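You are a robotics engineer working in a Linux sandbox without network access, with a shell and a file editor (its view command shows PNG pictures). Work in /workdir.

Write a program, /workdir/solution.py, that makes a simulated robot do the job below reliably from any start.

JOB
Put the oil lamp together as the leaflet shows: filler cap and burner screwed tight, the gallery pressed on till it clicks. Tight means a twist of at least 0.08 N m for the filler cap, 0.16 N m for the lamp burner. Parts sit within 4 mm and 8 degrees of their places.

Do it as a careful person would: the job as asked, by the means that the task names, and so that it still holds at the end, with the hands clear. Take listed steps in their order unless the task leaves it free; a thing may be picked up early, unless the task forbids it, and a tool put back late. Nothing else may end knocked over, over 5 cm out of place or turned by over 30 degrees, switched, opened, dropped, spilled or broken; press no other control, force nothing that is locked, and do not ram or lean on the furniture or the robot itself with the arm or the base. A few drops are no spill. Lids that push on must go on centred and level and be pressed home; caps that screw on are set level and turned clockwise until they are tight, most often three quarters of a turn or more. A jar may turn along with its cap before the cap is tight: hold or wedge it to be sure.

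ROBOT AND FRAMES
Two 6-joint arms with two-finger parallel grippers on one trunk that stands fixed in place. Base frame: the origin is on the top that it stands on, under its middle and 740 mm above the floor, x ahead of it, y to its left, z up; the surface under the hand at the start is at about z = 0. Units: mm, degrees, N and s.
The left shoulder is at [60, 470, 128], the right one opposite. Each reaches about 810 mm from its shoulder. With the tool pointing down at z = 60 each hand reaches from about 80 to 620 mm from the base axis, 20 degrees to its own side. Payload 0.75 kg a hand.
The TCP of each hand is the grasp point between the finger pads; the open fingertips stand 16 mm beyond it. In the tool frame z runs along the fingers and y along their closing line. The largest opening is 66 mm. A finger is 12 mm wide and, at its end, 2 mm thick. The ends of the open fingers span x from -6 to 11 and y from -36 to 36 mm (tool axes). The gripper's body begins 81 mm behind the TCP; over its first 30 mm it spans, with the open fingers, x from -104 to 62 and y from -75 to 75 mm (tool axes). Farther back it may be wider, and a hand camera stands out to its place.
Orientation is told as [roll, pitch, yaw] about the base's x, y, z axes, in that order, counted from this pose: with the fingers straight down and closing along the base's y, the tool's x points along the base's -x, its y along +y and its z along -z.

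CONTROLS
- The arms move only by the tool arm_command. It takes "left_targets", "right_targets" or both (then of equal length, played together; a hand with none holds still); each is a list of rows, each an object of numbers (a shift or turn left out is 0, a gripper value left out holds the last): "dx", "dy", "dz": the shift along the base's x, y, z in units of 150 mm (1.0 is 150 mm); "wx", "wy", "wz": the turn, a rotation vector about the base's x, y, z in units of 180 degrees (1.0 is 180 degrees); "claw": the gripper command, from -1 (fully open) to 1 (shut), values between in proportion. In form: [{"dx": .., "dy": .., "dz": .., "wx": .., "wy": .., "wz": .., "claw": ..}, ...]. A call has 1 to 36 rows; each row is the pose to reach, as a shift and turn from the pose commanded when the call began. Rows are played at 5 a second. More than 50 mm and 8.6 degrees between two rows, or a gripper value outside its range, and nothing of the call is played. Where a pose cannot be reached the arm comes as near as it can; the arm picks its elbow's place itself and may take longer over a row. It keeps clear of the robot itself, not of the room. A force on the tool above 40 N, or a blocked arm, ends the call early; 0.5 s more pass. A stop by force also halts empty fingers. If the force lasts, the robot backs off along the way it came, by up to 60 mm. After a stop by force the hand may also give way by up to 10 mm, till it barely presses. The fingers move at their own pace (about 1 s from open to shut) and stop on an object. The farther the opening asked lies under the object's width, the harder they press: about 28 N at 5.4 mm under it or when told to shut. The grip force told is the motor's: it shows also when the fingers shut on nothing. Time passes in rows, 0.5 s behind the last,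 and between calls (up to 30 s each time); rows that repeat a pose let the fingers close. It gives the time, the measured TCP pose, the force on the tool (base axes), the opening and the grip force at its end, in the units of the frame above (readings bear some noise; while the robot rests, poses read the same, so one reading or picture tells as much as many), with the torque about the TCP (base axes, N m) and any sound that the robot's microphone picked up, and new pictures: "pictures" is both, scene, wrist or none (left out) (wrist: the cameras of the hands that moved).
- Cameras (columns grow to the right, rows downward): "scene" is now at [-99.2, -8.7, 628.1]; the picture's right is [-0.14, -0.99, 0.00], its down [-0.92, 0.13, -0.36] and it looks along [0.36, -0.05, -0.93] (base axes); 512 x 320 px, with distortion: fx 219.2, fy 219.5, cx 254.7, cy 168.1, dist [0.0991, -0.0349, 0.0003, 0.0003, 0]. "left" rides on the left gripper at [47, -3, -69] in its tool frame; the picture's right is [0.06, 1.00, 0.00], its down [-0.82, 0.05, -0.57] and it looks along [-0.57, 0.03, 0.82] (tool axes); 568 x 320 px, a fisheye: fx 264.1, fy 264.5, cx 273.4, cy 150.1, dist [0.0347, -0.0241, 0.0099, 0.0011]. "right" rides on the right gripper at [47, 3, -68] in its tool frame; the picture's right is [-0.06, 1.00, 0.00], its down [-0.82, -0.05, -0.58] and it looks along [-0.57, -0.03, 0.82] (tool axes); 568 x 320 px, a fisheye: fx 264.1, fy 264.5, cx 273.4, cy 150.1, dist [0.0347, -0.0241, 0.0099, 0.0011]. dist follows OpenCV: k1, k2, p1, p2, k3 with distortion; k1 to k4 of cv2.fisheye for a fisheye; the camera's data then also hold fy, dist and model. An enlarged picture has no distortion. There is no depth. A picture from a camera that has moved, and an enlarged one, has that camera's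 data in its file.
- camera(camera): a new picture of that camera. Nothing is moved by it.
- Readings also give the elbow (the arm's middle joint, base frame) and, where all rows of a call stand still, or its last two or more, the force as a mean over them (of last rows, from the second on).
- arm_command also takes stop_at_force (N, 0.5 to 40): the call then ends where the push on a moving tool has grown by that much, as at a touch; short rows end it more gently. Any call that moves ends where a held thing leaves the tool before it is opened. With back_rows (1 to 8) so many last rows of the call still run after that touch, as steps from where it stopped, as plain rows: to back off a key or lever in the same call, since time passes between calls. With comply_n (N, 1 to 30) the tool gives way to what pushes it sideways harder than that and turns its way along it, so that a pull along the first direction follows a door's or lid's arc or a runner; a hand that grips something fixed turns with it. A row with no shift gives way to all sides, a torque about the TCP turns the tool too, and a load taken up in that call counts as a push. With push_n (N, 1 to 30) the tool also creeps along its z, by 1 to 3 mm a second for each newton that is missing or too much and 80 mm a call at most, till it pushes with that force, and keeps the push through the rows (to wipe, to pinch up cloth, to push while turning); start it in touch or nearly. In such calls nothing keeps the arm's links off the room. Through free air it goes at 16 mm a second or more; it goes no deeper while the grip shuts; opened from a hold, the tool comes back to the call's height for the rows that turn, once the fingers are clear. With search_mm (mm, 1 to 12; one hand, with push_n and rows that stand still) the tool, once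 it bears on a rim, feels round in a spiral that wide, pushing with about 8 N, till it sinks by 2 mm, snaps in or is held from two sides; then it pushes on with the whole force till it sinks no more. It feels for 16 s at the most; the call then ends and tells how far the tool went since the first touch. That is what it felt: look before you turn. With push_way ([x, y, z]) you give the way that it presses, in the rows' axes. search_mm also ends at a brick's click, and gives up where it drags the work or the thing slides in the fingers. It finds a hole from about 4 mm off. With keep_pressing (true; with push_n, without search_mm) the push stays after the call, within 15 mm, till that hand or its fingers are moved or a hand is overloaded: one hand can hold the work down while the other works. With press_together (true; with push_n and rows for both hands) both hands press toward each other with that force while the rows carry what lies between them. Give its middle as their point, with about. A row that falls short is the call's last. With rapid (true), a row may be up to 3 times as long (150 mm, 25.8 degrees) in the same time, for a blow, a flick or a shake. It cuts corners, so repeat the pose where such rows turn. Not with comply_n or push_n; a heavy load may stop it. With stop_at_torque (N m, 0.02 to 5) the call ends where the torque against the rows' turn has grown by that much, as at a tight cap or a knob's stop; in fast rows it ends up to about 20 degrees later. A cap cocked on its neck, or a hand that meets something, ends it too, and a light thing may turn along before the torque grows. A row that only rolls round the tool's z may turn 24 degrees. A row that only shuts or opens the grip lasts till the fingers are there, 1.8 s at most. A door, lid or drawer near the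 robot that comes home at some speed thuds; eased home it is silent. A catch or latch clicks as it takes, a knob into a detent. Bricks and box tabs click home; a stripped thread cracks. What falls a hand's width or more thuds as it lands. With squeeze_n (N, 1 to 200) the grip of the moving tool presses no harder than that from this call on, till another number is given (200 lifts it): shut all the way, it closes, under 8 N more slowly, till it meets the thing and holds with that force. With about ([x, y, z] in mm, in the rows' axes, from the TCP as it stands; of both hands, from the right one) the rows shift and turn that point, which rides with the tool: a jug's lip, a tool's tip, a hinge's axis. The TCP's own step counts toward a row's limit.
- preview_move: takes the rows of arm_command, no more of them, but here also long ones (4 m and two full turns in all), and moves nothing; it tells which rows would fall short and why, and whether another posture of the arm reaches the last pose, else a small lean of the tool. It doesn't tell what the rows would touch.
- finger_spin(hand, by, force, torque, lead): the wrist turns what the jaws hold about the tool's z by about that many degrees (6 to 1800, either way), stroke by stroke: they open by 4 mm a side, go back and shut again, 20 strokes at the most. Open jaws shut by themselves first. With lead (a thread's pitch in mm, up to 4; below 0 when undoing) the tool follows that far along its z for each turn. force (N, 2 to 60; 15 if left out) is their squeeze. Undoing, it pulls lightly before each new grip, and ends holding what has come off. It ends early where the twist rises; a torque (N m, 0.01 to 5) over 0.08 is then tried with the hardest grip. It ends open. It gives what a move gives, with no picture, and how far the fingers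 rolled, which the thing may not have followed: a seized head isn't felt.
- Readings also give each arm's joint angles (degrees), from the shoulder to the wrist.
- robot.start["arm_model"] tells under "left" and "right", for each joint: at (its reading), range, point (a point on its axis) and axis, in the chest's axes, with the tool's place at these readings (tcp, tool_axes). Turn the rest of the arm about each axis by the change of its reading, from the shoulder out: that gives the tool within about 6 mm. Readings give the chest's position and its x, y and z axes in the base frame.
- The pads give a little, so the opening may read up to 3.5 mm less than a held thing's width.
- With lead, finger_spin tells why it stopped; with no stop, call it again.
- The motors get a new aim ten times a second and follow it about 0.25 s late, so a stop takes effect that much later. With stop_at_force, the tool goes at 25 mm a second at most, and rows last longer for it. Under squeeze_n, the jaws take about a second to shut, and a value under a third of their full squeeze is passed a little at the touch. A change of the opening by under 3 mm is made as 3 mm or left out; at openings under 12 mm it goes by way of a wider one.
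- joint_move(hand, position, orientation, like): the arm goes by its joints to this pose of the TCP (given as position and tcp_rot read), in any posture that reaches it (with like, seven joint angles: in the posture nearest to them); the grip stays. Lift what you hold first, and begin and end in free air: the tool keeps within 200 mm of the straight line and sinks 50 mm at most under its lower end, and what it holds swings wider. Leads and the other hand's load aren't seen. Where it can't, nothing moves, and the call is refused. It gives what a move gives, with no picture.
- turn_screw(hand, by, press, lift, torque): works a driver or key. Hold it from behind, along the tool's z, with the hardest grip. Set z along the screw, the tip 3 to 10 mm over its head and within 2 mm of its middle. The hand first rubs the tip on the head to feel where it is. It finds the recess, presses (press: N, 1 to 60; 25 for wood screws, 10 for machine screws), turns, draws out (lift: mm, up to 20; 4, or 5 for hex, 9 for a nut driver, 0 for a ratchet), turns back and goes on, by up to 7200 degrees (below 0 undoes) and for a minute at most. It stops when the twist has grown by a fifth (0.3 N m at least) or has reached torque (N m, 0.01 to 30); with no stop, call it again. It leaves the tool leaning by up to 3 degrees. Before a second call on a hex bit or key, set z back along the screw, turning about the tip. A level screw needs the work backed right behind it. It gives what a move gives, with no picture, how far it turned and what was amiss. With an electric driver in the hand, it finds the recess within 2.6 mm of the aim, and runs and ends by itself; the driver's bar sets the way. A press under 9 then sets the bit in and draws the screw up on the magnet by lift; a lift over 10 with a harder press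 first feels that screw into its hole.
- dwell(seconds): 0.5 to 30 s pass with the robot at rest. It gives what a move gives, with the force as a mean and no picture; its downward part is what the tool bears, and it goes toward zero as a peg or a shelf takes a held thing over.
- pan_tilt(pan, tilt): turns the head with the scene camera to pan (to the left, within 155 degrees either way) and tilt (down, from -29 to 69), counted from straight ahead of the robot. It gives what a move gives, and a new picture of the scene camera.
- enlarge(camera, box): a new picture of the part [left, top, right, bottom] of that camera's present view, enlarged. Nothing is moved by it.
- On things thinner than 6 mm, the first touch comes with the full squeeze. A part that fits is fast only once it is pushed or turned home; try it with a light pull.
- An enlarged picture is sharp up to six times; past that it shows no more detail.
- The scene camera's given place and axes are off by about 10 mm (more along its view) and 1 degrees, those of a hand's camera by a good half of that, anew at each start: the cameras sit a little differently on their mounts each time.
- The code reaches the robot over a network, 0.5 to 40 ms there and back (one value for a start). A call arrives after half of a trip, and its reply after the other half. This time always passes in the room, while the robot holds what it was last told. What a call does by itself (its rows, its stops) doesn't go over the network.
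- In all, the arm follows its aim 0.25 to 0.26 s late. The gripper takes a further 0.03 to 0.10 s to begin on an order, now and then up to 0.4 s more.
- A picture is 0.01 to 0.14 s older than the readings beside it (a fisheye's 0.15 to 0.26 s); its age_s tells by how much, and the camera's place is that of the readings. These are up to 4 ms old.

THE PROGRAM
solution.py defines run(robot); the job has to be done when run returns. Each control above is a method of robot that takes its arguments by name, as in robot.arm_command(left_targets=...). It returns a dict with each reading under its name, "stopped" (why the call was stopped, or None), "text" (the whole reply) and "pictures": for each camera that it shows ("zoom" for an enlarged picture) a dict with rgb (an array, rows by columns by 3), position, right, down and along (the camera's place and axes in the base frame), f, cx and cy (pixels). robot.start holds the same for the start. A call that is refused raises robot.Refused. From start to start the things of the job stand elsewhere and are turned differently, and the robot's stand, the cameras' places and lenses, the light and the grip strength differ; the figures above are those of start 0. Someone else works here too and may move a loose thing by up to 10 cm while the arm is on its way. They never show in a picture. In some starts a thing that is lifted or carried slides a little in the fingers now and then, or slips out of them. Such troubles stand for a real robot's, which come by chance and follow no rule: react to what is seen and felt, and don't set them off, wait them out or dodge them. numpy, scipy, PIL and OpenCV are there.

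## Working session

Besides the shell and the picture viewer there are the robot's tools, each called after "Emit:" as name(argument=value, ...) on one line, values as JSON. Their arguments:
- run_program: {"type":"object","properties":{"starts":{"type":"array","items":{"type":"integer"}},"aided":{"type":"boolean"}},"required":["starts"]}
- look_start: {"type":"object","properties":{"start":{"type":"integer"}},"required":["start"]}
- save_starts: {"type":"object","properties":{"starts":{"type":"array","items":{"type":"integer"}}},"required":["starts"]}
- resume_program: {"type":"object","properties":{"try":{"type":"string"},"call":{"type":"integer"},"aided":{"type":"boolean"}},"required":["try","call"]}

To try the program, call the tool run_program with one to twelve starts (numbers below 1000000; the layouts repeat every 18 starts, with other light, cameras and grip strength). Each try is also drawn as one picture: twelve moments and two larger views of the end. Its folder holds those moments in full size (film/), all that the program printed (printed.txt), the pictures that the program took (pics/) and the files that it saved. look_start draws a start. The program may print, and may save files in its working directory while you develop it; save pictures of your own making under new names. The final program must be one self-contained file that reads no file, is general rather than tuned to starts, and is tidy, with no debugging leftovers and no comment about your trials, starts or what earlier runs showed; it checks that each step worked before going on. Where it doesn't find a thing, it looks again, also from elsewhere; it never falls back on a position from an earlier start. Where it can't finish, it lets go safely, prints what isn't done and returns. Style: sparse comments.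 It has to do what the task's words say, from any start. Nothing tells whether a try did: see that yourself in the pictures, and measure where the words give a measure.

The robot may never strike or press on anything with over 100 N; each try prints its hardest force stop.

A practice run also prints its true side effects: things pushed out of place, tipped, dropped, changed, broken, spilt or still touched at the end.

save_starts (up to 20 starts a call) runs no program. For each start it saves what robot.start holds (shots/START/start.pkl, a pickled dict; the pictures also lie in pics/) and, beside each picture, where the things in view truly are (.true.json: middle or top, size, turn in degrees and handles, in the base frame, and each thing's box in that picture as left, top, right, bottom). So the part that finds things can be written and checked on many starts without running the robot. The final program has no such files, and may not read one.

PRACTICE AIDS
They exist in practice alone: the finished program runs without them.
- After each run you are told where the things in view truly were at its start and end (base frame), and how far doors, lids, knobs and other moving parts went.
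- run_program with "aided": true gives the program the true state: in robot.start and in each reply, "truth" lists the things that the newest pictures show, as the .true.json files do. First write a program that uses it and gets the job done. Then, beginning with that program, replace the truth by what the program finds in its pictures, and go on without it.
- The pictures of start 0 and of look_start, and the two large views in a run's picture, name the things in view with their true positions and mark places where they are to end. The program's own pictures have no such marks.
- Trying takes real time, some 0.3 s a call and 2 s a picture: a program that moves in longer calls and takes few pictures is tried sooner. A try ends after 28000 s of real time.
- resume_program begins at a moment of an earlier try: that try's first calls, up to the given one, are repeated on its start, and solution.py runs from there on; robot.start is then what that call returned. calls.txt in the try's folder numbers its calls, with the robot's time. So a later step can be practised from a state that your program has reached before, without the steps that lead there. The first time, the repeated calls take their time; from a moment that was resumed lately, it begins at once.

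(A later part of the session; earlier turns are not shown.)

```bash
cd /workdir && cat src/30_vision.py src/35_parts.py src/40_belief.py
```

```text
# ---------------------------------------------------------------- shapes and pictures

class Lathe:
    """A solid of revolution, from its (radius, height) profile."""

    def __init__(self, profile, at=(0, 0, 0), glass=False):
        self.a = np.array(profile, float)
        self.b = np.roll(self.a, -1, 0)
        along = unit(self.b - self.a)
        self.n = np.c_[along[:, 1], -along[:, 0]]
        self.crease = (self.n * np.roll(self.n, 1, 0)).sum(1) < 0.82
        self.at, self.glass = np.array(at, float), glass

    def edges(self, eye, step):
        """Points, tangents and whether on the outline, of what may show as edges from eye."""
        eye = eye - self.at
        rho, facing = max(np.hypot(*eye[:2]), 1e-6), np.arctan2(eye[1], eye[0])
        found = []
        for i, (r, z) in enumerate(self.a):
            n = self.n[i]
            if r > 0:
                count = int(np.clip(2 * np.pi * r / step, 16, 110))
                phi = (np.arange(count) + 0.37 * i) * 2 * np.pi / count
                one, two = [m[0] * (rho * np.cos(phi - facing) - r) + m[1] * (eye[2] - z) > 0
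                            for m in (self.n[i - 1], n)]
                keep = (one != two) | (self.crease[i] & (one | self.glass))
                out = unit(n + self.n[i - 1])
                found += [(r, z, p, 0, 0, 1, *out, o) for p, o in zip(phi[keep], (one != two)[keep])]
            cos = (r - n[1] * (eye[2] - z) / n[0]) / rho if n[0] > 0.05 else 1
            if abs(cos) < 1:
                d = self.b[i] - self.a[i]
                count = int(norm(d) / step + 0.6)
                found += [(*(self.a[i] + d * (j + 0.5) / count), facing + sign * np.arccos(cos), *unit(d), 0, *n, 1)
                          for j in range(count) for sign in (1, -1)]
        r, z, phi, dr, dz, round_, nr, nz, outline = np.array(found).T[:, :, None]
        radial, level = np.c_[np.cos(phi), np.sin(phi), 0 * phi], np.c_[-np.sin(phi), np.cos(phi), 0 * phi]
        return self.at + r * radial + z * Z, dr * radial + dz * Z + round_ * level, nr * radial + nz * Z, outline[:, 0]

    def hides(self, points, eye):
        if self.glass:
            return np.zeros(len(points), bool)
        P, D = points - self.at, unit(eye - points)
        nr, nz = self.n.T
        u, v = (self.n * self.a).sum(1) - nz * P[:, 2:], -nz * D[:, 2:]
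        A = nr ** 2 * (D[:, :2] ** 2).sum(1)[:, None] - v * v
        B = nr ** 2 * (P[:, :2] * D[:, :2]).sum(1)[:, None] - u * v
        C = nr ** 2 * (P[:, :2] ** 2).sum(1)[:, None] - u * u
        A = np.where(np.abs(A) < 1e-12, 1e-12, A)
        root = np.sqrt(np.maximum(B * B - A * C, 0))
        d = self.b - self.a
        hidden = np.zeros(len(P), bool)
        for t in ((root - B) / A, (-root - B) / A):
            Q = P[:, None] + t[..., None] * D[:, None]
            r, z = np.hypot(Q[..., 0], Q[..., 1]) - self.a[:, 0], Q[..., 2] - self.a[:, 1]
            f = (r * d[:, 0] + z * d[:, 1]) / (d * d).sum(1)
            hidden |= ((t > 1.0) & (t < norm(eye - self.at) + 100) & (f >= 0) & (f <= 1)
                       & (np.abs(r * nr + z * nz) < 0.05)).any(1)
        return hidden


class Lines:
    """Straight edges."""

    def __init__(self, *segments):
        self.segments = np.array(segments, float)

    def edges(self, eye, step):
        rows = [np.r_[a + (b - a) * (j + 0.5) / n, unit(b - a)]
                for a, b in self.segments for n in [max(2, int(norm(b - a) / step))] for j in range(n)]
        rows = np.array(rows)
        return rows[:, :3], rows[:, 3:], unit(eye - rows[:, :3]), np.ones(len(rows))

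    def hides(self, points, eye):
        return np.zeros(len(points), bool)


def finger_edges(opening):
    outline = [((7.8, 0, 14.5), (-0.9, 0, 14.5)), ((-1.7, 0, 13), (-10, 0, -35)), ((9.3, 0, -25), (15, 0, -45))]
    return Lines(*[[(x, side * (opening / 2 + y), z) for x, y, z in ends] for ends in outline for side in (1, -1)])


def behind_fingers(points, eye, opening):
    """Whether a finger stands between eye and points, all in the tool's frame."""
    hidden = np.zeros(len(points), bool)
    for side in (1, -1):
        normals = np.array([[0, 0, 1], [1, 0, 0.3], [-1, 0, 0.18], [0, -side, 0], [0, side, 0.36], [0, 0, -1]])
        limits = np.array([15.5, 13.8, 5.0, 0.3 - opening / 2, opening / 2 + 8.5, 85])
        start, rate = points @ normals.T - limits, (eye - points) @ normals.T
        t = -start / np.where(np.abs(rate) < 1e-9, 1e-9, rate)
        hidden |= np.where(rate < 0, t, 0).max(1) < np.where(rate >= 0, t, 1).min(1)
    return hidden


class View:
    """An undistorted picture and the camera's place as the robot reads it."""

    def __init__(self, camera, data):
        self.camera, self.rgb = camera, np.ascontiguousarray(data["rgb"])
        self.given = camera_pose(data)
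        self.f, self.centre = data["f"], np.array([data["cx"], data["cy"]])
        self.size = np.array(self.rgb.shape[1::-1])
        smooth = cv2.GaussianBlur(self.rgb.astype(np.float32), (0, 0), 0.8)
        self.tint = smooth / (smooth.mean(2, keepdims=True) + 15)
        self.layers = np.dstack([np.sqrt(smooth.mean(2) + 10) * 22, (self.tint[..., 0] - self.tint[..., 2]) * 130,
                                 (self.tint[..., 1] * 2 - self.tint[..., 0] - self.tint[..., 2]) * 70])
        self._grain = None

    def pixels(self, points):
        return points[..., :2] / np.maximum(points[..., 2:], 1e-3) * self.f + self.centre

    def rays(self, pixels):
        pixels = np.asarray(pixels, float)
        return np.concatenate([(pixels - self.centre) / self.f, np.ones(pixels.shape[:-1] + (1,))], -1)

    def inside(self, pixels, border=3):
        return ((pixels > border) & (pixels < self.size - 1 - border)).all(-1)

    def edges_across(self, pixels, normals, reach):
        """Offsets and strengths of the clearest edges along each normal."""
        d = np.arange(-reach - 1, reach + 1.01, 0.5)
        line = pixels[:, None] + d[:, None] * normals[:, None]
        sideways = np.c_[-normals[:, 1], normals[:, 0]][:, None]
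        values = sum(sample(self.layers, line + s * sideways) for s in (-1.5, 0, 1.5)) / 3
        g = np.linalg.norm(values[:, 2:] - values[:, :-2], axis=2)
        low, mid, high = g[:, :-2], g[:, 1:-1], g[:, 2:]
        offset = d[2:-2] + 0.25 * (low - high) / np.minimum(low - 2 * mid + high, -1e-6)
        peak = np.where((mid >= low) & (mid > high), mid, 0)
        best = np.argsort(-peak, 1)[:, :6]
        peak, offset = np.take_along_axis(peak, best, 1), np.take_along_axis(offset, best, 1)
        return np.where(peak > 0, offset, 0), peak ** 2 / (peak ** 2 + 16)

    def grain(self, blur):
        """Direction of the edges near each pixel, as a vector of twice their angle."""
        if self._grain is None:
            gx, gy = (cv2.Sobel(self.layers, -1, i, 1 - i) / 8 for i in (1, 0))
            xx, xy, yy = gx * gx, gx * gy, gy * gy
            self._grain = 0
            for part in (slice(0, 1), slice(1, 3)):
                a, b, c = (m[..., part].sum(2) for m in (xx, xy, yy))
                self._grain = self._grain + np.dstack([a - c, 2 * b]) / (a + c + 20)[..., None]
        return cv2.GaussianBlur(self._grain, (0, 0), blur)


def camera_pose(data):
    U, _, V = np.linalg.svd(np.array([data["right"], data["down"], data["along"]], float).T)
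    return Pose(data["position"], U @ V)


def sample(image, pixels, border=cv2.BORDER_REPLICATE):
    pixels = np.asarray(pixels, np.float32)
    return cv2.remap(image, pixels[..., 0], pixels[..., 1], cv2.INTER_LINEAR, borderMode=border)


# ---------------------------------------------------------------- the parts

FILLER = Lathe([(0, 41), (11.5, 41), (11.5, 42.8), (7.3, 42.8), (7.3, 50), (6.3, 51), (5.3, 51), (5.3, 50.8),
                (0, 50.8)], at=(50, 0, 0))
SPOKES = Lines(*[[r * heading(a) + s * heading(a + 90) + 3.3 * Z for r in (23, 51)]
                 for a in (0, 120, 240) for s in (-2.5, 2.5)])
MARKS = {"font": FILLER, "ring": SPOKES}
SHAPES = {
    "stand": [Lathe([(0, 0), (80, 0), (80, 5), (72.8, 11), (72, 26), (68.7, 26), (67, 10), (0, 10)])],
    "font": [Lathe([(0, 0), (62, 0), (66, 2.2), (66, 35), (64.8, 38), (19, 45), (19, 60), (14.3, 60), (14.3, 44),
                    (0, 44)])],
    "cap": [Lathe([(0, 0), (12.4, 0), (12.4, 13), (6, 14.5), (0, 15)])],
    "burner": [Lathe([(0, 0), (12.5, 0), (13.8, 1.5), (13.8, 8), (21.8, 8), (21.8, 24), (16, 24), (16, 42),
                      (14.6, 43.5), (7.6, 43.5), (7.6, 67), (6.7, 68), (5, 68), (4.5, 50), (0, 50)])],
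    "ring": [Lathe([(52, 0), (63, 0), (63, 12.3), (61.3, 12.3), (59.7, 3.3), (52, 3.3)]),
             Lathe([(16.5, 0), (21.1, 0), (21.1, 10), (16.5, 10)])],
    "wick": [Lathe([(8, 0), (11.1, 0), (11.1, 24.5), (10.5, 25.7), (8, 25.7)])],
    "spreader": [Lathe([(0, 0), (3, 0), (4, 1), (4, 18), (7, 18), (7, 31), (9.5, 31), (9.5, 32.5), (0, 32.5)])],
    "gallery": [Lathe([(16, 0), (23.5, 0), (24.6, 5), (25.4, 10), (25.7, 28), (24, 28), (22.5, 17), (22, 13.2),
                       (12.4, 13.2), (12.4, 10), (16, 10)])],
    "chimney": [Lathe([(19.5, 0), (21, 0), (21, 17), (22.8, 30), (25, 43), (24.5, 54), (21.7, 66), (18.2, 88),
                       (17.6, 105), (17, 150), (15.2, 150), (16.5, 86), (23.5, 45), (19.5, 16)], glass=True)],
    "shade": [Lathe([(55.7, 0), (58.4, 0), (58.4, 12), (57.7, 23), (56.2, 31), (51.4, 43.5), (47.2, 52), (42, 60),
                     (35.3, 65.5), (30, 69.5), (30, 88), (27, 88), (27, 68), (50, 42)])],
}
RADIUS = {name: max(s.a[:, 0].max() for s in shapes if isinstance(s, Lathe)) for name, shapes in SHAPES.items()}
HEIGHT = {name: max(s.a[:, 1].max() for s in shapes if isinstance(s, Lathe)) for name, shapes in SHAPES.items()}

# Where the fingers hold it (height on the part, depth on the tool), its width there, the tool's tilts, its mass.
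Grip = namedtuple("Grip", "height depth width tilts mass")
LEANS = (0, 10, -10, 20, -20, 30, 40)
GRIPS = {
    "font": Grip(54, 9, 38, LEANS[:6], 0.3),
    "cap": Grip(9, 10.5, 24.8, LEANS, 0.02),
    "burner": Grip(35, 8, 31.2, LEANS, 0.1),
    "ring": Grip(6, 11, 42.2, LEANS[:6], 0.08),
    "wick": Grip(17, 6, 22.2, LEANS, 0.0),
    "spreader": Grip(30, 7, 19, LEANS, 0.01),
    "gallery": Grip(19, 6, 51.2, LEANS, 0.04),
    "chimney": Grip(125, 0, 34.6, (30, 20, 40, 10, 50, 0, 60, -20), 0.06),
    "shade": Grip(80, 5, 60, (60, 55, 65, 70), 0.2),
}

# What it goes on and where; how far above that it is clear of the lamp, and first meets a close fit.
Seat = namedtuple("Seat", "on at clear entry")
SEATS = {
    "font": Seat("stand", (0, 0, 10), 16, 16),
    "cap": Seat("font", (50, 0, 43), 17, 8),
    "burner": Seat("font", (0, 0, 52), 12, 8),
    "ring": Seat("burner", (0, 0, 24), 44, 19.5),
    "wick": Seat("burner", (0, 0, 43.5), 24.5, 24.5),
    "spreader": Seat("burner", (0, 0, 50), 19, 18),
    "gallery": Seat("burner", (0, 0, 34), 49, 25),
    "chimney": Seat("gallery", (0, 0, 13.2), 36, 15),
    "shade": Seat("ring", (0, 0, 3.3), 170, 9),
}


# ---------------------------------------------------------------- what is where

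PLAY = np.array([0.04, 0.06, 0.06, 0.12, 0.12, 0.15])


def twist_columns(points, axes):
    return np.c_[np.cross(points, axes), axes].T * np.pi / 180


def spread(pose, pivot, shifts, turns):
    """Covariance of a pose that may shift, and turn about a pivot, by these deviations."""
    G = np.eye(6)
    G[:3, 3:] = np.radians(np.cross(np.eye(3), pose.p - pivot).T)
    return G @ np.diag(np.square(np.r_[shifts, turns])) @ G.T


class Belief:
    """A Kalman filter over the errors of arms and cameras and the poses of the parts, fed by picture edges."""

    def __init__(self, link, arms):
        self.arms = arms
        self.value, self.parent, self.slot = {}, {}, {}
        self.P = np.zeros((0, 0))
        self.mount, self.posture = {}, {}
        self.marked = set()
        self.put("head", Pose(), [8, 8, 14, 1, 1, 1])
        for name, arm in arms.items():
            self.mount[name] = arm.pose.inv @ camera_pose(link.robot.start["pictures"][name])
            self.posture[name] = arm.q
            self.put(name + " base", Pose(arm.shoulder), [10, 5, 3, 0.3, 0.3, 0.1])
            self.put(name + " joints", np.zeros(6), [0.5, 0.6, 0.6, 2, 2.5, 3])
            self.put(name + " play", np.zeros(6), PLAY)
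            self.put(name + " eye", self.mount[name], [5, 5, 10, 0.6, 0.6, 0.6])
        self.rng = np.random.default_rng(0)

    def put(self, name, value, sigma, parent=None):
        """Start an estimate afresh; sigma is six deviations or a covariance."""
        if name not in self.slot:
            self.slot[name] = slice(len(self.P), len(self.P) + 6)
            self.P = np.pad(self.P, (0, 6))
        s = self.slot[name]
        self.P[s, :] = self.P[:, s] = 0
        self.P[s, s] = np.diag(np.square(sigma)) if np.ndim(sigma) == 1 else sigma
        self.value[name], self.parent[name] = value, parent

    def doubt(self, name, sigma):
        s = self.slot[name]
        self.P[s, s] += np.diag(np.square(sigma)) if np.ndim(sigma) == 1 else sigma

    def forget(self, name):
        self.value.pop(name, None)

    @property
    def parts(self):
        return [name for name in SHAPES if name in self.value]

    def holder(self, name):
        while name is not None and name not in self.arms:
            name = self.parent[name]
        return name

    def on_lamp(self, name):
        return name == "stand" or (self.parent.get(name) in SHAPES and self.on_lamp(self.parent[name]))

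    def error(self, hand):
        return self.value[hand + " joints"] + self.value[hand + " play"]

    def pose(self, name):
        """Pose of a part or of a hand's tool in the base frame."""
        if name in self.arms:
            return self.value[name + " base"] @ forward(SIDES[name], self.posture[name] + self.error(name))
        parent = self.parent[name]
        return self.value[name] if parent is None else self.pose(parent) @ self.value[name]

    def joints(self, hand, p, R):
        """The readings at which a tool truly has these poses."""
        base = self.value[hand + " base"].inv
        return inverse(SIDES[hand], base @ p, base.R @ R) - self.error(hand)

    def follow(self, hand, q):
        """Take new joint readings; the play in the joints changes as they turn."""
        kept = np.exp(-np.abs(q - self.posture[hand]).max() / 25)
        s = self.slot[hand + " play"]
        self.value[hand + " play"] = self.value[hand + " play"] * kept
        self.P[s, :] *= kept
        self.P[:, s] *= kept
        self.doubt(hand + " play", PLAY * np.sqrt(1 - kept ** 2))
        self.posture[hand] = q

    def eye(self, camera, given=None):
        return given @ self.value["head"] if camera == "scene" else self.pose(camera) @ self.value[camera + " eye"]

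    def block_twists(self, name, frame):
        G = np.zeros((6, len(self.P)))
        origin = frame @ self.value[name].p
        G[:, self.slot[name]] = np.c_[np.r_[frame.R, np.zeros((3, 3))], twist_columns(origin, frame.R.T)]
        return G

    def twists(self, name):
        """How a part or tool moves in the base frame with each number of the state."""
        if name in self.arms:
            base = self.value[name + " base"]
            _, _, points, axes = links(SIDES[name], self.posture[name] + self.error(name))
            G = self.block_twists(name + " base", Pose())
            for block in (" joints", " play"):
                G[:, self.slot[name + block]] = twist_columns(base @ points, axes @ base.R.T)
            return G
        parent = self.parent[name]
        if parent is None:
            return self.block_twists(name, Pose())
        return self.twists(parent) + self.block_twists(name, self.pose(parent))

    def eye_twists(self, view):
        if view.camera == "scene":
            return self.block_twists("head", view.given)
        return self.twists(view.camera) + self.block_twists(view.camera + " eye", self.pose(view.camera))

    def apply(self, values, step):
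        self.value = {name: v.nudged(step[self.slot[name]]) if isinstance(v, Pose) else v + step[self.slot[name]]
                      for name, v in values.items()}

    def hidden(self, points, eye, own):
        hidden = np.zeros(len(points), bool)
        for name in self.parts:
            pose = self.pose(name)
            middle = pose @ (Z * HEIGHT[name] / 2)
            near = (np.linalg.norm(np.cross(unit(eye - points), middle - points), axis=1)
                    < np.hypot(RADIUS[name], HEIGHT[name] / 2) + 2) & ~hidden
            if near.any() and (name == own or own not in self.arms):
                local = pose.inv
                for shape in SHAPES[name]:
                    hidden[near] |= shape.hides(local @ points[near], local @ eye)
        for hand, arm in self.arms.items():
            if own != hand:
                local = self.pose(hand).inv
                hidden |= behind_fingers(local @ points, local @ eye, arm.opening)
        return hidden

    def outline(self, view, name, spacing=5.0):
        """Visible edge points and tangents of a part, or of a hand's fingers, in its own frame."""
        eye, pose = self.eye(view.camera, view.given), self.pose(name)
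        middle = eye.inv @ (pose @ (Z * HEIGHT.get(name, 0) / 2))
        reach = np.hypot(RADIUS.get(name, 50), HEIGHT.get(name, 50) / 2)
        if middle[2] < 25 or not view.inside(view.pixels(middle), -1.5 * reach * view.f / middle[2]):
            return np.zeros((0, 3)), np.zeros((0, 3))
        shapes = [finger_edges(self.arms[name].opening)] if name in self.arms else SHAPES[name]
        shapes = shapes + [MARKS[name]] if name in self.marked else shapes
        step = max(spacing * middle[2] / view.f, reach / 25)
        P, T, out, _ = (np.concatenate(x) for x in zip(*[s.edges(pose.inv @ eye.p, step) for s in shapes]))
        seen = (eye.inv @ pose) @ P
        keep = (seen[:, 2] > 20) & view.inside(view.pixels(seen))
        keep[keep] = ~self.hidden(pose @ (P + 0.2 * out)[keep], eye.p, name)
        if view.camera == "scene":
            keep[keep] = ~self.behind_robot(pose @ P[keep], eye.p)
        return P[keep], T[keep]

    def behind_robot(self, points, eye):
        return np.zeros(len(points), bool)

    def project(self, view, name, P, T):
        """Pixels, edge normals, scale, and how the pixels move with a twist of the part."""
        eye, pose = self.eye(view.camera, view.given), self.pose(name)
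        world = pose @ P
        Q = eye.inv @ world
        pixels, scale = view.pixels(Q), view.f / Q[:, 2]
        D = (np.eye(3)[:2] - (Q[:, :2] / Q[:, 2:])[:, :, None] * Z) * scale[:, None, None] @ eye.R.T
        along = unit(np.einsum("nij,nj->ni", D, T @ pose.R.T))
        return pixels, np.c_[along[:, 1], -along[:, 0]], scale, np.concatenate([D, np.cross(world[:, None], D)], 2)

    def search(self, view, names):
        """Move the estimates, within their doubt, to where the outlines best follow the picture's edges."""
        pixels, doubled, moves, weights = [], [], [], []
        for name in names:
            P, T = self.outline(view, name)
            if len(P) >= 8:
                pick = np.linspace(0, len(P) - 1, min(len(P), max(50, 260 // len(names)))).astype(int)
                u, n, _, D = self.project(view, name, P[pick], T[pick])
                pixels.append(u)
                doubled.append(np.c_[n[:, 0] ** 2 - n[:, 1] ** 2, 2 * n[:, 0] * n[:, 1]])
                moves.append(D @ (self.twists(name) - self.eye_twists(view)))
                weights.append(np.full(len(u), min(len(P), 150) ** 0.5 / len(u)))
        if not pixels:
            return np.zeros(len(self.P))
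        pixels, doubled, moves, weights = map(np.concatenate, (pixels, doubled, moves, weights))
        spread, basis = np.linalg.eigh(self.P)
        root = basis * np.sqrt(np.maximum(spread, 0))
        U, size, V = np.linalg.svd(moves.reshape(-1, len(self.P)) @ root, full_matrices=False)
        shift = size / np.sqrt(len(pixels))
        k = int((shift > 0.7).sum())
        if k == 0:
            return np.zeros(len(self.P))
        modes, shift = U[:, :k] * size[:k], shift[:k]
        crowd = self.rng.normal(size=(int(np.clip(40 * shift[0], 150, 1500)), k)) * 1.3
        crowd[0] = 0
        for blur in np.geomspace(np.clip(shift[0] / 4, 1.5, 4), 1.2, 7):
            at = pixels + (crowd @ modes.T).reshape(len(crowd), -1, 2)
            fit = (sample(view.grain(blur), at, cv2.BORDER_CONSTANT) * doubled).sum(2) @ weights
            best = crowd[np.argsort(0.025 * (crowd ** 2).sum(1) - fit * np.sqrt(blur))[:20]]
            jitter = self.rng.normal(size=(300, k)) * np.minimum(1.2 * blur / shift, 0.6)
            crowd = np.vstack([best, np.repeat(best, 15, 0) + jitter * self.rng.uniform(0.3, 1.5, (300, 1))])
        return root @ V[:k].T @ best[0]

    def fit(self, view, names, prior, step):
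        """Refine a step from the prior. Returns it, the information gained and each part's share of found edges."""
        info, support = np.zeros_like(self.P), {}
        for reach, sigmas in ((7, (3, 2, 1.4)), (4, (1.2, 0.8, 0.7))):
            self.apply(prior, step)
            found = {}
            for name in names:
                P, T = self.outline(view, name)
                if len(P) >= 8:
                    u, n, scale, _ = self.project(view, name, P, T)
                    loose = np.maximum(1, scale / 4)
                    found[name] = (P, T, u, n, loose, *view.edges_across(u, n, int(reach * loose.mean())))
            for sigma in sigmas:
                info, pull, support = np.zeros_like(self.P), np.zeros(len(self.P)), {}
                for name, (P, T, u0, n, loose, offsets, strengths) in found.items():
                    u, _, scale, D = self.project(view, name, P, T)
                    gaps = offsets - ((u - u0) * n).sum(1)[:, None]
                    odds = strengths * np.exp(-0.5 * (gaps / (sigma * loose)[:, None]) ** 2)
                    gap, odds = gaps[np.arange(len(P)), odds.argmax(1)], odds.max(1)
                    w = odds / (odds + 0.15) / (0.4 ** 2 + (0.15 * scale) ** 2) * min(1, 30 / len(P))
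                    J = np.einsum("ni,nij->nj", n, D) @ (self.twists(name) - self.eye_twists(view))
                    info += J.T @ (J * w[:, None])
                    pull += J.T @ (w * (gap + J @ step))
                    support[name] = (float(np.minimum(1, 2 * odds).mean()), len(P))
                step = self.P @ np.linalg.solve(np.eye(len(self.P)) + info @ self.P, pull)
                self.apply(prior, step)
        return step, info, support

    def find_mark(self, view, name):
        """Turn a part's estimate about its axis till its filler neck or its spokes fit the picture."""
        eye, pose, scores = self.eye(view.camera, view.given), self.pose(name), []
        turns = np.arange(0, 360 if name == "font" else 120, 1.5)
        grain = view.grain(1.5)
        for turn in turns:
            spun = about(2, turn)
            P, T, _, _ = MARKS[name].edges((pose.inv @ eye.p) @ spun, 2.0)
            u, n, _, _ = self.project(view, name, P @ spun.T, T @ spun.T)
            doubled = np.c_[n[:, 0] ** 2 - n[:, 1] ** 2, 2 * n[:, 0] * n[:, 1]]
            scores.append((sample(grain, u[None], cv2.BORDER_CONSTANT)[0] * doubled).sum(1).mean())
        scores = np.array(scores)
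        best = turns[scores.argmax()]
        rival = scores[np.abs(wrap((turns - best) * 240 / len(turns))) > 25].max()
        if scores.max() > max(0.15, 1.5 * rival):
            self.value[name] = self.value[name] @ Pose(R=about(2, best))
            self.doubt(name, np.r_[0, 0, 0, 1.5 * np.abs(self.value[name].axis)])
            self.marked.add(name)
        return scores.max(), rival

    def observe(self, view, names, least=0.4):
        """Update from a picture. Returns the share of edges found for each part that was in view."""
        for hand, arm in self.arms.items():
            self.follow(hand, arm.joints_at(view.given @ self.mount[hand].inv) if hand == view.camera else arm.q)
        prior = dict(self.value)
        step, info, support = self.fit(view, names, prior, self.search(view, names))
        shares = {name: share for name, (share, _) in support.items()}
        good = [name for name in support if shares[name] >= least]
        if good and len(good) < len(support):
            step, info, support = self.fit(view, good, prior, step)
            shares.update({name: share for name, (share, _) in support.items()})
        if good:
            self.P = np.linalg.solve(np.eye(len(self.P)) + self.P @ info, self.P)
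            self.P = (self.P + self.P.T) / 2
        else:
            self.value = prior
        return shares
```

```bash
cd /workdir && cat src/50_room.py src/60_hands.py
```

```text
# ---------------------------------------------------------------- keeping clear

def rod(a, b, r0, r1, count):
    return np.linspace(np.r_[a, r0], np.r_[b, r1], count)


def distance_table(shapes):
    """Signed distance to a part over (radius, height), at 0.5 mm."""
    solid = np.zeros((640, 300), np.uint8)
    for shape in shapes:
        if isinstance(shape, Lathe) and not shape.at.any():
            cv2.fillPoly(solid, [np.round((shape.a + [0, 70]) * 2).astype(np.int32)], 1)
    return (cv2.distanceTransform(1 - solid, cv2.DIST_L2, 5) - cv2.distanceTransform(solid, cv2.DIST_L2, 5)) / 2


TABLES = {name: distance_table(shapes) for name, shapes in SHAPES.items()}
PALM = np.vstack([rod((0, -58, -97), (0, 58, -97), 21, 21, 7), rod((0, 0, -125), (0, 0, -200), 30, 34, 4),
                  rod((51, 0, -78), (25, 0, -90), 13, 9, 3),
                  *[rod((-30, y, -115), (-92, y, -115), 22, 22, 3) for y in (-10, 10)]])
FIXTURES = np.vstack([rod((0, 0, 10), (0, 0, 50), 50, 45, 3), rod((0, 0, 70), (-130, 0, 640), 36, 36, 20),
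                      *[rod((60, y, 15), (60, y, 100), 80, 65, 3) for y in (-470, 470)],
                      *[rod((-40, y, 10), (-130, y, 10), 60, 60, 3) for y in (-470, 470)]])


def parking(hand):
    return Pose((210, 460 * SIDES[hand], 270), DOWN)


def hand_balls(opening):
    """The gripper as balls (x, y, z, radius) in the tool's frame."""
    y = opening / 2
    finger = np.vstack([rod((-2, y + 1.5, 14.5), (-9, y + 5, -15), 1.5, 4, 6),
                        rod((7, y + 1.5, 14.5), (13, y + 5, -15), 1.5, 4, 6),
                        rod((-11, y + 7, -28), (-18, y + 12, -60), 7, 12, 3),
                        rod((14, y + 7, -28), (17, y + 12, -60), 7, 12, 3)])
    return np.vstack([finger, finger * [1, -1, 1, 1], PALM])


def part_balls(name):
    """Points on a part's outside, in its own frame."""
    profile = SHAPES[name][0].a
    rim = cv2.convexHull(np.vstack([profile, profile * [0, 1]]).astype(np.float32))[:, 0]
    rim = np.vstack([np.linspace(a, b, int(norm(b - a) / 20) + 1, endpoint=False)
                     for a, b in zip(rim, np.roll(rim, -1, 0))])
    kept = []
    for r, z in rim[np.argsort(-rim[:, 0] + 0.01 * rim[:, 1])]:
        if r > 1 and all(np.hypot(r - a, z - b) > 8 for a, b in kept):
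            kept.append((r, z))
    return np.array([np.r_[r * heading(a) + z * Z, 1] for r, z in kept
                     for a in np.linspace(0, 360, int(r / 3) + 6, endpoint=False)])


class Room:
    """Clearances, and paths that keep them."""

    def __init__(self, belief):
        self.belief = belief
        self.furniture = []

    def balls(self, hand, q, opening, carried=()):
        """Centres and radii of an arm's balls at joint readings q; carried is (name, pose in the tool) pairs."""
        B = self.belief
        local = np.vstack([hand_balls(opening)] + [np.c_[pose @ b[:, :3], b[:, 3]]
                                                   for name, pose in carried for b in [part_balls(name)]])
        tcp, R, points, _ = links(SIDES[hand], np.atleast_2d(q) + B.error(hand))
        f = np.linspace(0, 1, 7)[:-1, None]
        elbow, wrist = points[:, None, 2], points[:, None, 3]
        centres = np.concatenate([tcp[:, None] + local[:, :3] @ np.swapaxes(R, 1, 2),
                                  elbow + f * (wrist - elbow), elbow * (1 - f[1:4])], 1)
        return B.value[hand + " base"] @ centres, np.r_[local[:, 3], [42] * 6, [35] * 3]

    def distance(self, points, skip=()):
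        """Distance from points to the nearest thing, up to 60 mm."""
        B = self.belief
        flat = points.reshape(-1, 3)
        d = np.minimum(60.0, flat[:, 2])
        for name in B.parts:
            if name in skip or B.holder(name):
                continue
            local = B.pose(name).inv @ flat
            r = np.hypot(local[:, 0], local[:, 1])
            near = np.flatnonzero((r < RADIUS[name] + 60) & (local[:, 2] > -60) & (local[:, 2] < HEIGHT[name] + 60))
            at = np.round(np.c_[local[near, 2] + 70, r[near]] * 2).astype(int)
            d[near] = np.minimum(d[near], TABLES[name][at[:, 0], at[:, 1]])
        for pose, half in self.furniture:
            out = np.abs(pose.inv @ flat) - half
            d = np.minimum(d, np.linalg.norm(np.maximum(out, 0), axis=1) + np.minimum(out.max(1), 0))
        return d.reshape(points.shape[:-1])

    def free(self, spots, skip):
        """Width of bare table round each spot."""
        B = self.belief
        things = [(B.pose(name) @ (Z * HEIGHT[name] / 2), max(RADIUS[name], HEIGHT[name] / 2.5))
                  for name in B.parts if name != skip and not B.holder(name)]
        things += [(ball[:3], ball[3]) for ball in FIXTURES if ball[2] < 100]
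        d = np.min([np.linalg.norm((spots - p)[:, :2], axis=1) - r for p, r in things], 0)
        for pose, half in self.furniture:
            d = np.minimum(d, np.linalg.norm(np.maximum(np.abs(pose.inv @ spots) - half, 0)[:, :2], axis=1))
        return d

    def clearance(self, hand, q, opening, carried=(), skip=(), tips=True, alone=False):
        """The least clearance of an arm at each set of joint readings; if alone, with the other one parked."""
        q = np.atleast_2d(q)
        valid = slack(q) > 0
        out = np.full(len(q), -99.0)
        if not valid.any():
            return out
        centres, radii = self.balls(hand, q[valid], opening, carried)
        d = self.distance(centres, list(skip) + [name for name, _ in carried])
        d = np.where(d < 60, d - radii + (0 if tips else 6 * (radii < 4.1)), 60).min(1)
        other = self.belief.arms[OTHER[hand]]
        rest = parking(other.name)
        posture = self.belief.joints(other.name, rest.p, rest.R) if alone else other.q
        places, sizes = self.balls(other.name, posture, other.opening)
        solid = np.vstack([FIXTURES, np.c_[places[0], sizes + 10][sizes > 12]])
        reach, sizes = centres[:, :-4], radii[:-4]
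        low, high = reach.min((0, 1)) - 70, reach.max((0, 1)) + 70
        for ball in solid[((solid[:, :3] + solid[:, 3:] > low) & (solid[:, :3] - solid[:, 3:] < high)).all(1)]:
            d = np.minimum(d, (np.linalg.norm(reach - ball[:3], axis=2) - sizes).min(1) - ball[3])
        upper = np.linalg.norm(reach[:, :-5, None] - centres[:, None, -3:], axis=3).min(2)
        out[valid] = np.minimum(d, (upper - sizes[:-5]).min(1) - 35)
        return out

    def routes(self, hand, start, goal, level):
        """Joint paths from start to goal, the low and direct ones first."""
        side = SIDES[hand]
        (_, R0, a, _), (_, R1, b, _) = links(side, start), links(side, goal)
        ends = np.array([[bearing(w), np.hypot(w[0], w[1]), w[2]] for w in (a[3], b[3])])
        turn = unrot(R1 @ R0.T)[2] if level else 0
        turn += 360 * round((side * (goal[5] - start[5] - goal[0] + start[0]) - turn) / 360)
        rest = unrot(about(2, -turn) @ R1 @ R0.T)
        t = np.r_[np.zeros(6), np.linspace(0, 1, 41), np.ones(6)]
        R = about(2, turn * t) @ Rotation.from_rotvec(np.radians(rest) * t[:, None]).as_matrix() @ R0
        low = ends[:, 2].min()
        options = [(rise, reach) for rise in (0, 30, 60, 100, 140, 190, 250) for reach in (600, 430, 340, 250)]
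        for rise, reach in sorted(options, key=lambda o: o[0] + 0.5 * max(0, ends[:, 1].max() - o[1])):
            up = ends.copy()
            up[:, 2] = np.maximum(up[:, 2], low + rise)
            up[:, 1] = np.minimum(up[:, 1], reach)
            far = np.linalg.norm(ends[:, 1:], axis=1).clip(595, 605)
            up[:, 1] = np.minimum(up[:, 1], np.sqrt(np.maximum(far ** 2 - up[:, 2] ** 2, 1)))
            az, r, z = np.vstack([np.linspace(ends[0], up[0], 7)[:-1], np.linspace(*up, 41),
                                  np.linspace(up[1], ends[1], 7)[1:]]).T
            wrist = np.c_[r * np.cos(np.radians(az)), r * np.sin(np.radians(az)), z]
            path = inverse(side, wrist + HAND * R[..., 2], R)
            if not level:
                down = path[:, 1] + path[:, 2]
                pitch = start[[1, 2, 4]].sum() * (1 - t) + goal[[1, 2, 4]].sum() * t - down
                path[:, 3:] = start[3:] + t[:, None] * (goal - start)[3:]
                path[:, 4] = np.clip(pitch, min(start[4], goal[4], 20), max(start[4], goal[4], 122))
            if np.all(slack(path) > min(1, slack(start) - 0.5)) and np.abs(np.diff(path, axis=0)).max() < 30:
                yield path

    def route(self, hand, start, goal, opening, carried=(), margin=18.0, alone=False):
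        """The first clear path; one that keeps the load level if there is any."""
        for share in (1.0, 0.4):
            for level in (True, False) if carried else (False, True):
                for path in self.routes(hand, start, goal, level):
                    clear = self.clearance(hand, np.clip(path, LIMITS[:, 0] + 0.01, LIMITS[:, 1] - 0.01),
                                           opening, carried, alone=alone)
                    tcp = links(SIDES[hand], path)[0]
                    steps = np.linalg.norm(np.diff(tcp, axis=0), axis=1) + np.abs(np.diff(path[:, 5]))
                    way = np.r_[0, np.cumsum(steps)]
                    ramp = np.minimum(clear[0] + 0.1 * share * way, clear[-1] + 0.1 * share * (way[-1] - way))
                    if np.all(clear > np.minimum(margin * share, ramp) - 2):
                        return path
        return None


# ---------------------------------------------------------------- looking and moving

class Trouble(Exception):
    """A step did not go as it should."""


class Dropped(Trouble):
    """The part is no longer between the fingers."""


def tool_axes(yaw, tilt=0.0):
    """Fingers down, leaning away from the hand's camera by tilt."""
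    return about(2, yaw) @ about(1, -np.asarray(tilt, float)) @ DOWN


def raw_pixels(lens, points):
    """Pixels in a camera's own picture of points in its frame."""
    r = np.maximum(np.hypot(points[..., 0], points[..., 1]), 1e-9)
    k = lens["dist"]
    if lens["model"] == "fisheye":
        t = np.arctan2(r, points[..., 2])
        bent = t * (1 + k[0] * t ** 2 + k[1] * t ** 4 + k[2] * t ** 6 + k[3] * t ** 8)
    else:
        t = np.minimum(r / np.maximum(points[..., 2], 1e-3), 1.7)
        bent = t * (1 + k[0] * t ** 2 + k[1] * t ** 4)
    return points[..., :2] * (bent / r)[..., None] * [lens["f"], lens["fy"]] + [lens["cx"], lens["cy"]]


class Hands:
    def __init__(self, robot):
        self.link = Link(robot)
        self.lens = dict(robot.start["pictures"])
        self.head = camera_pose(self.lens["scene"])
        self.arms = {name: Arm(self.link, name) for name in SIDES}
        self.belief = Belief(self.link, self.arms)
        self.room = Room(self.belief)

    def pose(self, name):
        for hand, arm in self.arms.items():
            self.belief.follow(hand, arm.q)
        return self.belief.pose(name)

    def eye(self, camera):
        self.pose("left")
        return self.belief.eye(camera, self.head)

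    def turn_head(self, pan, tilt):
        reply = self.link.call("pan_tilt", pan=float(pan), tilt=float(np.clip(tilt, -25, 69)))
        self.head = camera_pose(reply["pictures"]["scene"])

    def picture(self, camera, centre, half):
        """An enlarged picture round centre, both in units of the distance along the view."""
        lens = self.lens[camera]
        size = np.array(lens["rgb"].shape[1::-1])
        half = max(half, (42 if camera == "scene" else 46) / lens["f"])
        left, mid, right = raw_pixels(lens, np.array([[centre[0] + s * half, centre[1], 1.0] for s in (-1, 0, 1)]))
        tall = 0.3 * (right[0] - left[0]) if camera == "scene" else 5
        low = np.clip([left[0], mid[1] - tall], 0, size - 10)
        high = np.clip([right[0], mid[1] + tall], low + 10, size)
        reply = self.link.call("enlarge", camera=camera, box=[float(x) for x in (*low, *high)])
        return View(camera, reply["pictures"]["zoom"])

    def picture_of(self, camera, points, border=12.0):
        Q = self.eye(camera).inv @ np.asarray(points, float)
        Q[:, 2] = np.maximum(Q[:, 2], 20)
        flat = np.clip(Q[:, :2] / Q[:, 2:], -1.3, 1.3)
        extent = np.ptp(flat, axis=0) / 2 + border / Q[:, 2].mean()
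        return self.picture(camera, (flat.min(0) + flat.max(0)) / 2,
                            max(extent[0], extent[1] * (1.6 if camera == "scene" else 1)))

    def look(self, camera, *names, border=12.0):
        """Enlarge these parts, update from all that shows, and return the shares of edges found."""
        points = np.vstack([self.pose(name) @ part_balls(name)[:, :3] for name in names])
        return self.observe(self.picture_of(camera, points, border))

    def survey(self, hand):
        return self.observe(self.picture(hand, (0.0, -0.25), 1.05))

    def observe(self, view, names=None):
        return self.belief.observe(view, self.belief.parts if names is None else names)

    def carried(self, hand):
        B = self.belief
        return [(name, B.value[name]) for name in B.parts if B.parent[name] == hand]

    def joints(self, hand, pose):
        return self.belief.joints(hand, pose.p, pose.R)

    def play(self, hand, path, **options):
        stopped = self.arms[hand].play(path, **options)
        if stopped:
            print(f"The {hand} arm stopped: {stopped}")
            raise Trouble(stopped)

    def travel(self, hand, goal, opening=None, hold=3):
        """Go round everything to a pose, or to joint readings."""
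        arm = self.arms[hand]
        q = self.joints(hand, goal) if isinstance(goal, Pose) else goal
        carried = self.carried(hand)
        path = None if slack(q) <= 0 else self.room.route(hand, arm.q, q, max(arm.opening, opening or 0), carried)
        if path is None:
            raise Trouble(f"no clear way for the {hand} arm")
        self.play(hand, arm.paced(path, 26 if carried else 42), hold=hold, opening=opening)

    def straight(self, hand, goal, start=None):
        start = start or self.pose(hand)
        d = start.offset_to(goal)
        poses = [start.nudged(d * t) for t in np.linspace(0, 1, 13)[1:]]
        path = self.belief.joints(hand, np.array([p.p for p in poses]), np.array([p.R for p in poses]))
        if slack(path).min() < -1:
            raise Trouble(f"out of the {hand} arm's reach")
        return path

    def glide(self, hand, goal, speed=10.0, **options):
        self.play(hand, self.arms[hand].paced(self.straight(hand, goal), speed), **options)

    def creep(self, hand, goal, line, point=(0, 0, 0), stalls=3):
        """Feed the tool along a line in small steps, steering a point of it. Returns how far it stayed short."""
        arm, stalled, before, forces = self.arms[hand], 0, np.inf, []
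        while True:
            tool = self.pose(hand)
            miss = goal @ point - tool @ point
            ahead = miss @ line
            forces.append(-arm.reading("wrist_force") @ line)
            stalled = stalled + 1 + (forces[-1] > np.median(forces) + 8) if before - ahead < 0.4 else 0
            if ahead < 0.8 or stalled >= stalls:
                return ahead
            turn = 0.4 * tool.offset_to(goal)[3:].clip(-1, 1)
            shift = 0.6 * (miss - ahead * line).clip(-2, 2) + line * (2.0 if ahead > 3 else 1.5)
            if arm.send([np.r_[shift - np.cross(np.radians(turn), tool.R @ point), turn]]):
                raise Trouble(f"the {hand} hand met something")
            before = ahead

    def approach(self, hand, goal, line, run_up, **options):
        """Come up to a pose along a line, with the play of the joints taken up first."""
        start = goal.shifted(-line * run_up)
        sideways = unit(np.cross(Z, start.p - self.arms[hand].shoulder))
        arm = self.arms[hand]
        first = start.shifted(sideways * 4 - line * 10)
        path = np.vstack([self.straight(hand, first), self.straight(hand, start.shifted(sideways), first)])
        self.play(hand, arm.paced(path, 6), **options)

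    def park(self, hand):
        self.travel(hand, parking(hand), opening=FULL_OPEN, hold=0)

    def calibrate(self, hand, count=5):
        """Learn the arm's errors from wide pictures of the parts, taken in varied postures."""
        B, arm = self.belief, self.arms[hand]
        self.observe(self.picture(hand, (0.0, 0.0), 0.8), [hand])
        rng = np.random.default_rng(1)
        places = np.array([B.pose(name).p for name in B.parts])
        worth = np.array([RADIUS[name] ** 0.5 for name in B.parts])
        n = 1500
        p = np.c_[rng.uniform(60, 480, n), arm.side * rng.uniform(-40, 400, n), rng.uniform(130, 260, n)]
        R = tool_axes(rng.uniform(-180, 180, n), rng.choice([0, 0, -25, 25], n))
        q = B.joints(hand, p, R)
        eye = B.value[hand + " eye"]
        Q = (places - (p + R @ eye.p)[:, None]) @ (R @ eye.R)
        u, v = Q[..., 0] / Q[..., 2], Q[..., 1] / Q[..., 2]
        seen = (Q[..., 2] > 0) & (np.abs(u) < 0.85) & (v > -1.1) & ((v < -0.3) | ((np.abs(u) < 0.25) & (v < 0.5)))
        merit = np.log(1e-3 + (seen * worth / np.linalg.norm(Q, axis=2).clip(250)).sum(1))
        usable = (slack(q) > 8) & (seen.sum(1) >= 3)
        usable[usable] = self.room.clearance(hand, q[usable], FULL_OPEN) > 45
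        q, merit, done = q[usable], merit[usable], []
        while len(done) < count and len(q):
            novelty = np.min([np.linalg.norm((q - d) / [25, 25, 30, 25, 30, 70], axis=1) for d in done or [q * 0]], 0)
            i = np.argmax(merit + 0.6 * novelty.clip(0, 3) * bool(done) - np.abs(q - arm.q).max(1) / 250)
            path = self.room.route(hand, arm.q, q[i], FULL_OPEN, margin=40)
            if path is not None:
                self.play(hand, arm.paced(path), hold=3)
                if sum(share > 0.5 for share in self.survey(hand).values()) >= 2:
                    done.append(q[i])
            q, merit = np.delete(q, i, 0), np.delete(merit, i)

    def viewpoint(self, hand, point, distance, liking):
        """Bring a hand's camera to look at a point, from the direction liked best."""
        B, arm = self.belief, self.arms[hand]
        yaw, tilt, far, pitch = (g.ravel() for g in np.meshgrid(np.arange(-180, 180, 15.0), (-20, 0, 20, 35, 50, 65),
                                                                (1, 1.3, 1.7), (-0.3, -0.6)))
        R, eye = tool_axes(yaw, tilt), B.value[hand + " eye"]
        sight = np.einsum("nij,nj->ni", R @ eye.R, unit(np.c_[0 * pitch, pitch, 1 + 0 * pitch]))
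        q = B.joints(hand, point - sight * (distance * far)[:, None] - R @ eye.p, R)
        merit = liking(sight) - 0.7 * far - np.abs(q - arm.q).max(1) / 400
        usable = slack(q) > 6
        usable[usable] = self.room.clearance(hand, q[usable], FULL_OPEN) > 25
        for i in np.flatnonzero(usable)[np.argsort(-merit[usable])][:25]:
            path = self.room.route(hand, arm.q, q[i], FULL_OPEN, margin=25)
            if path is not None:
                self.play(hand, arm.paced(path), hold=3, opening=FULL_OPEN)
                return True
        return False
```

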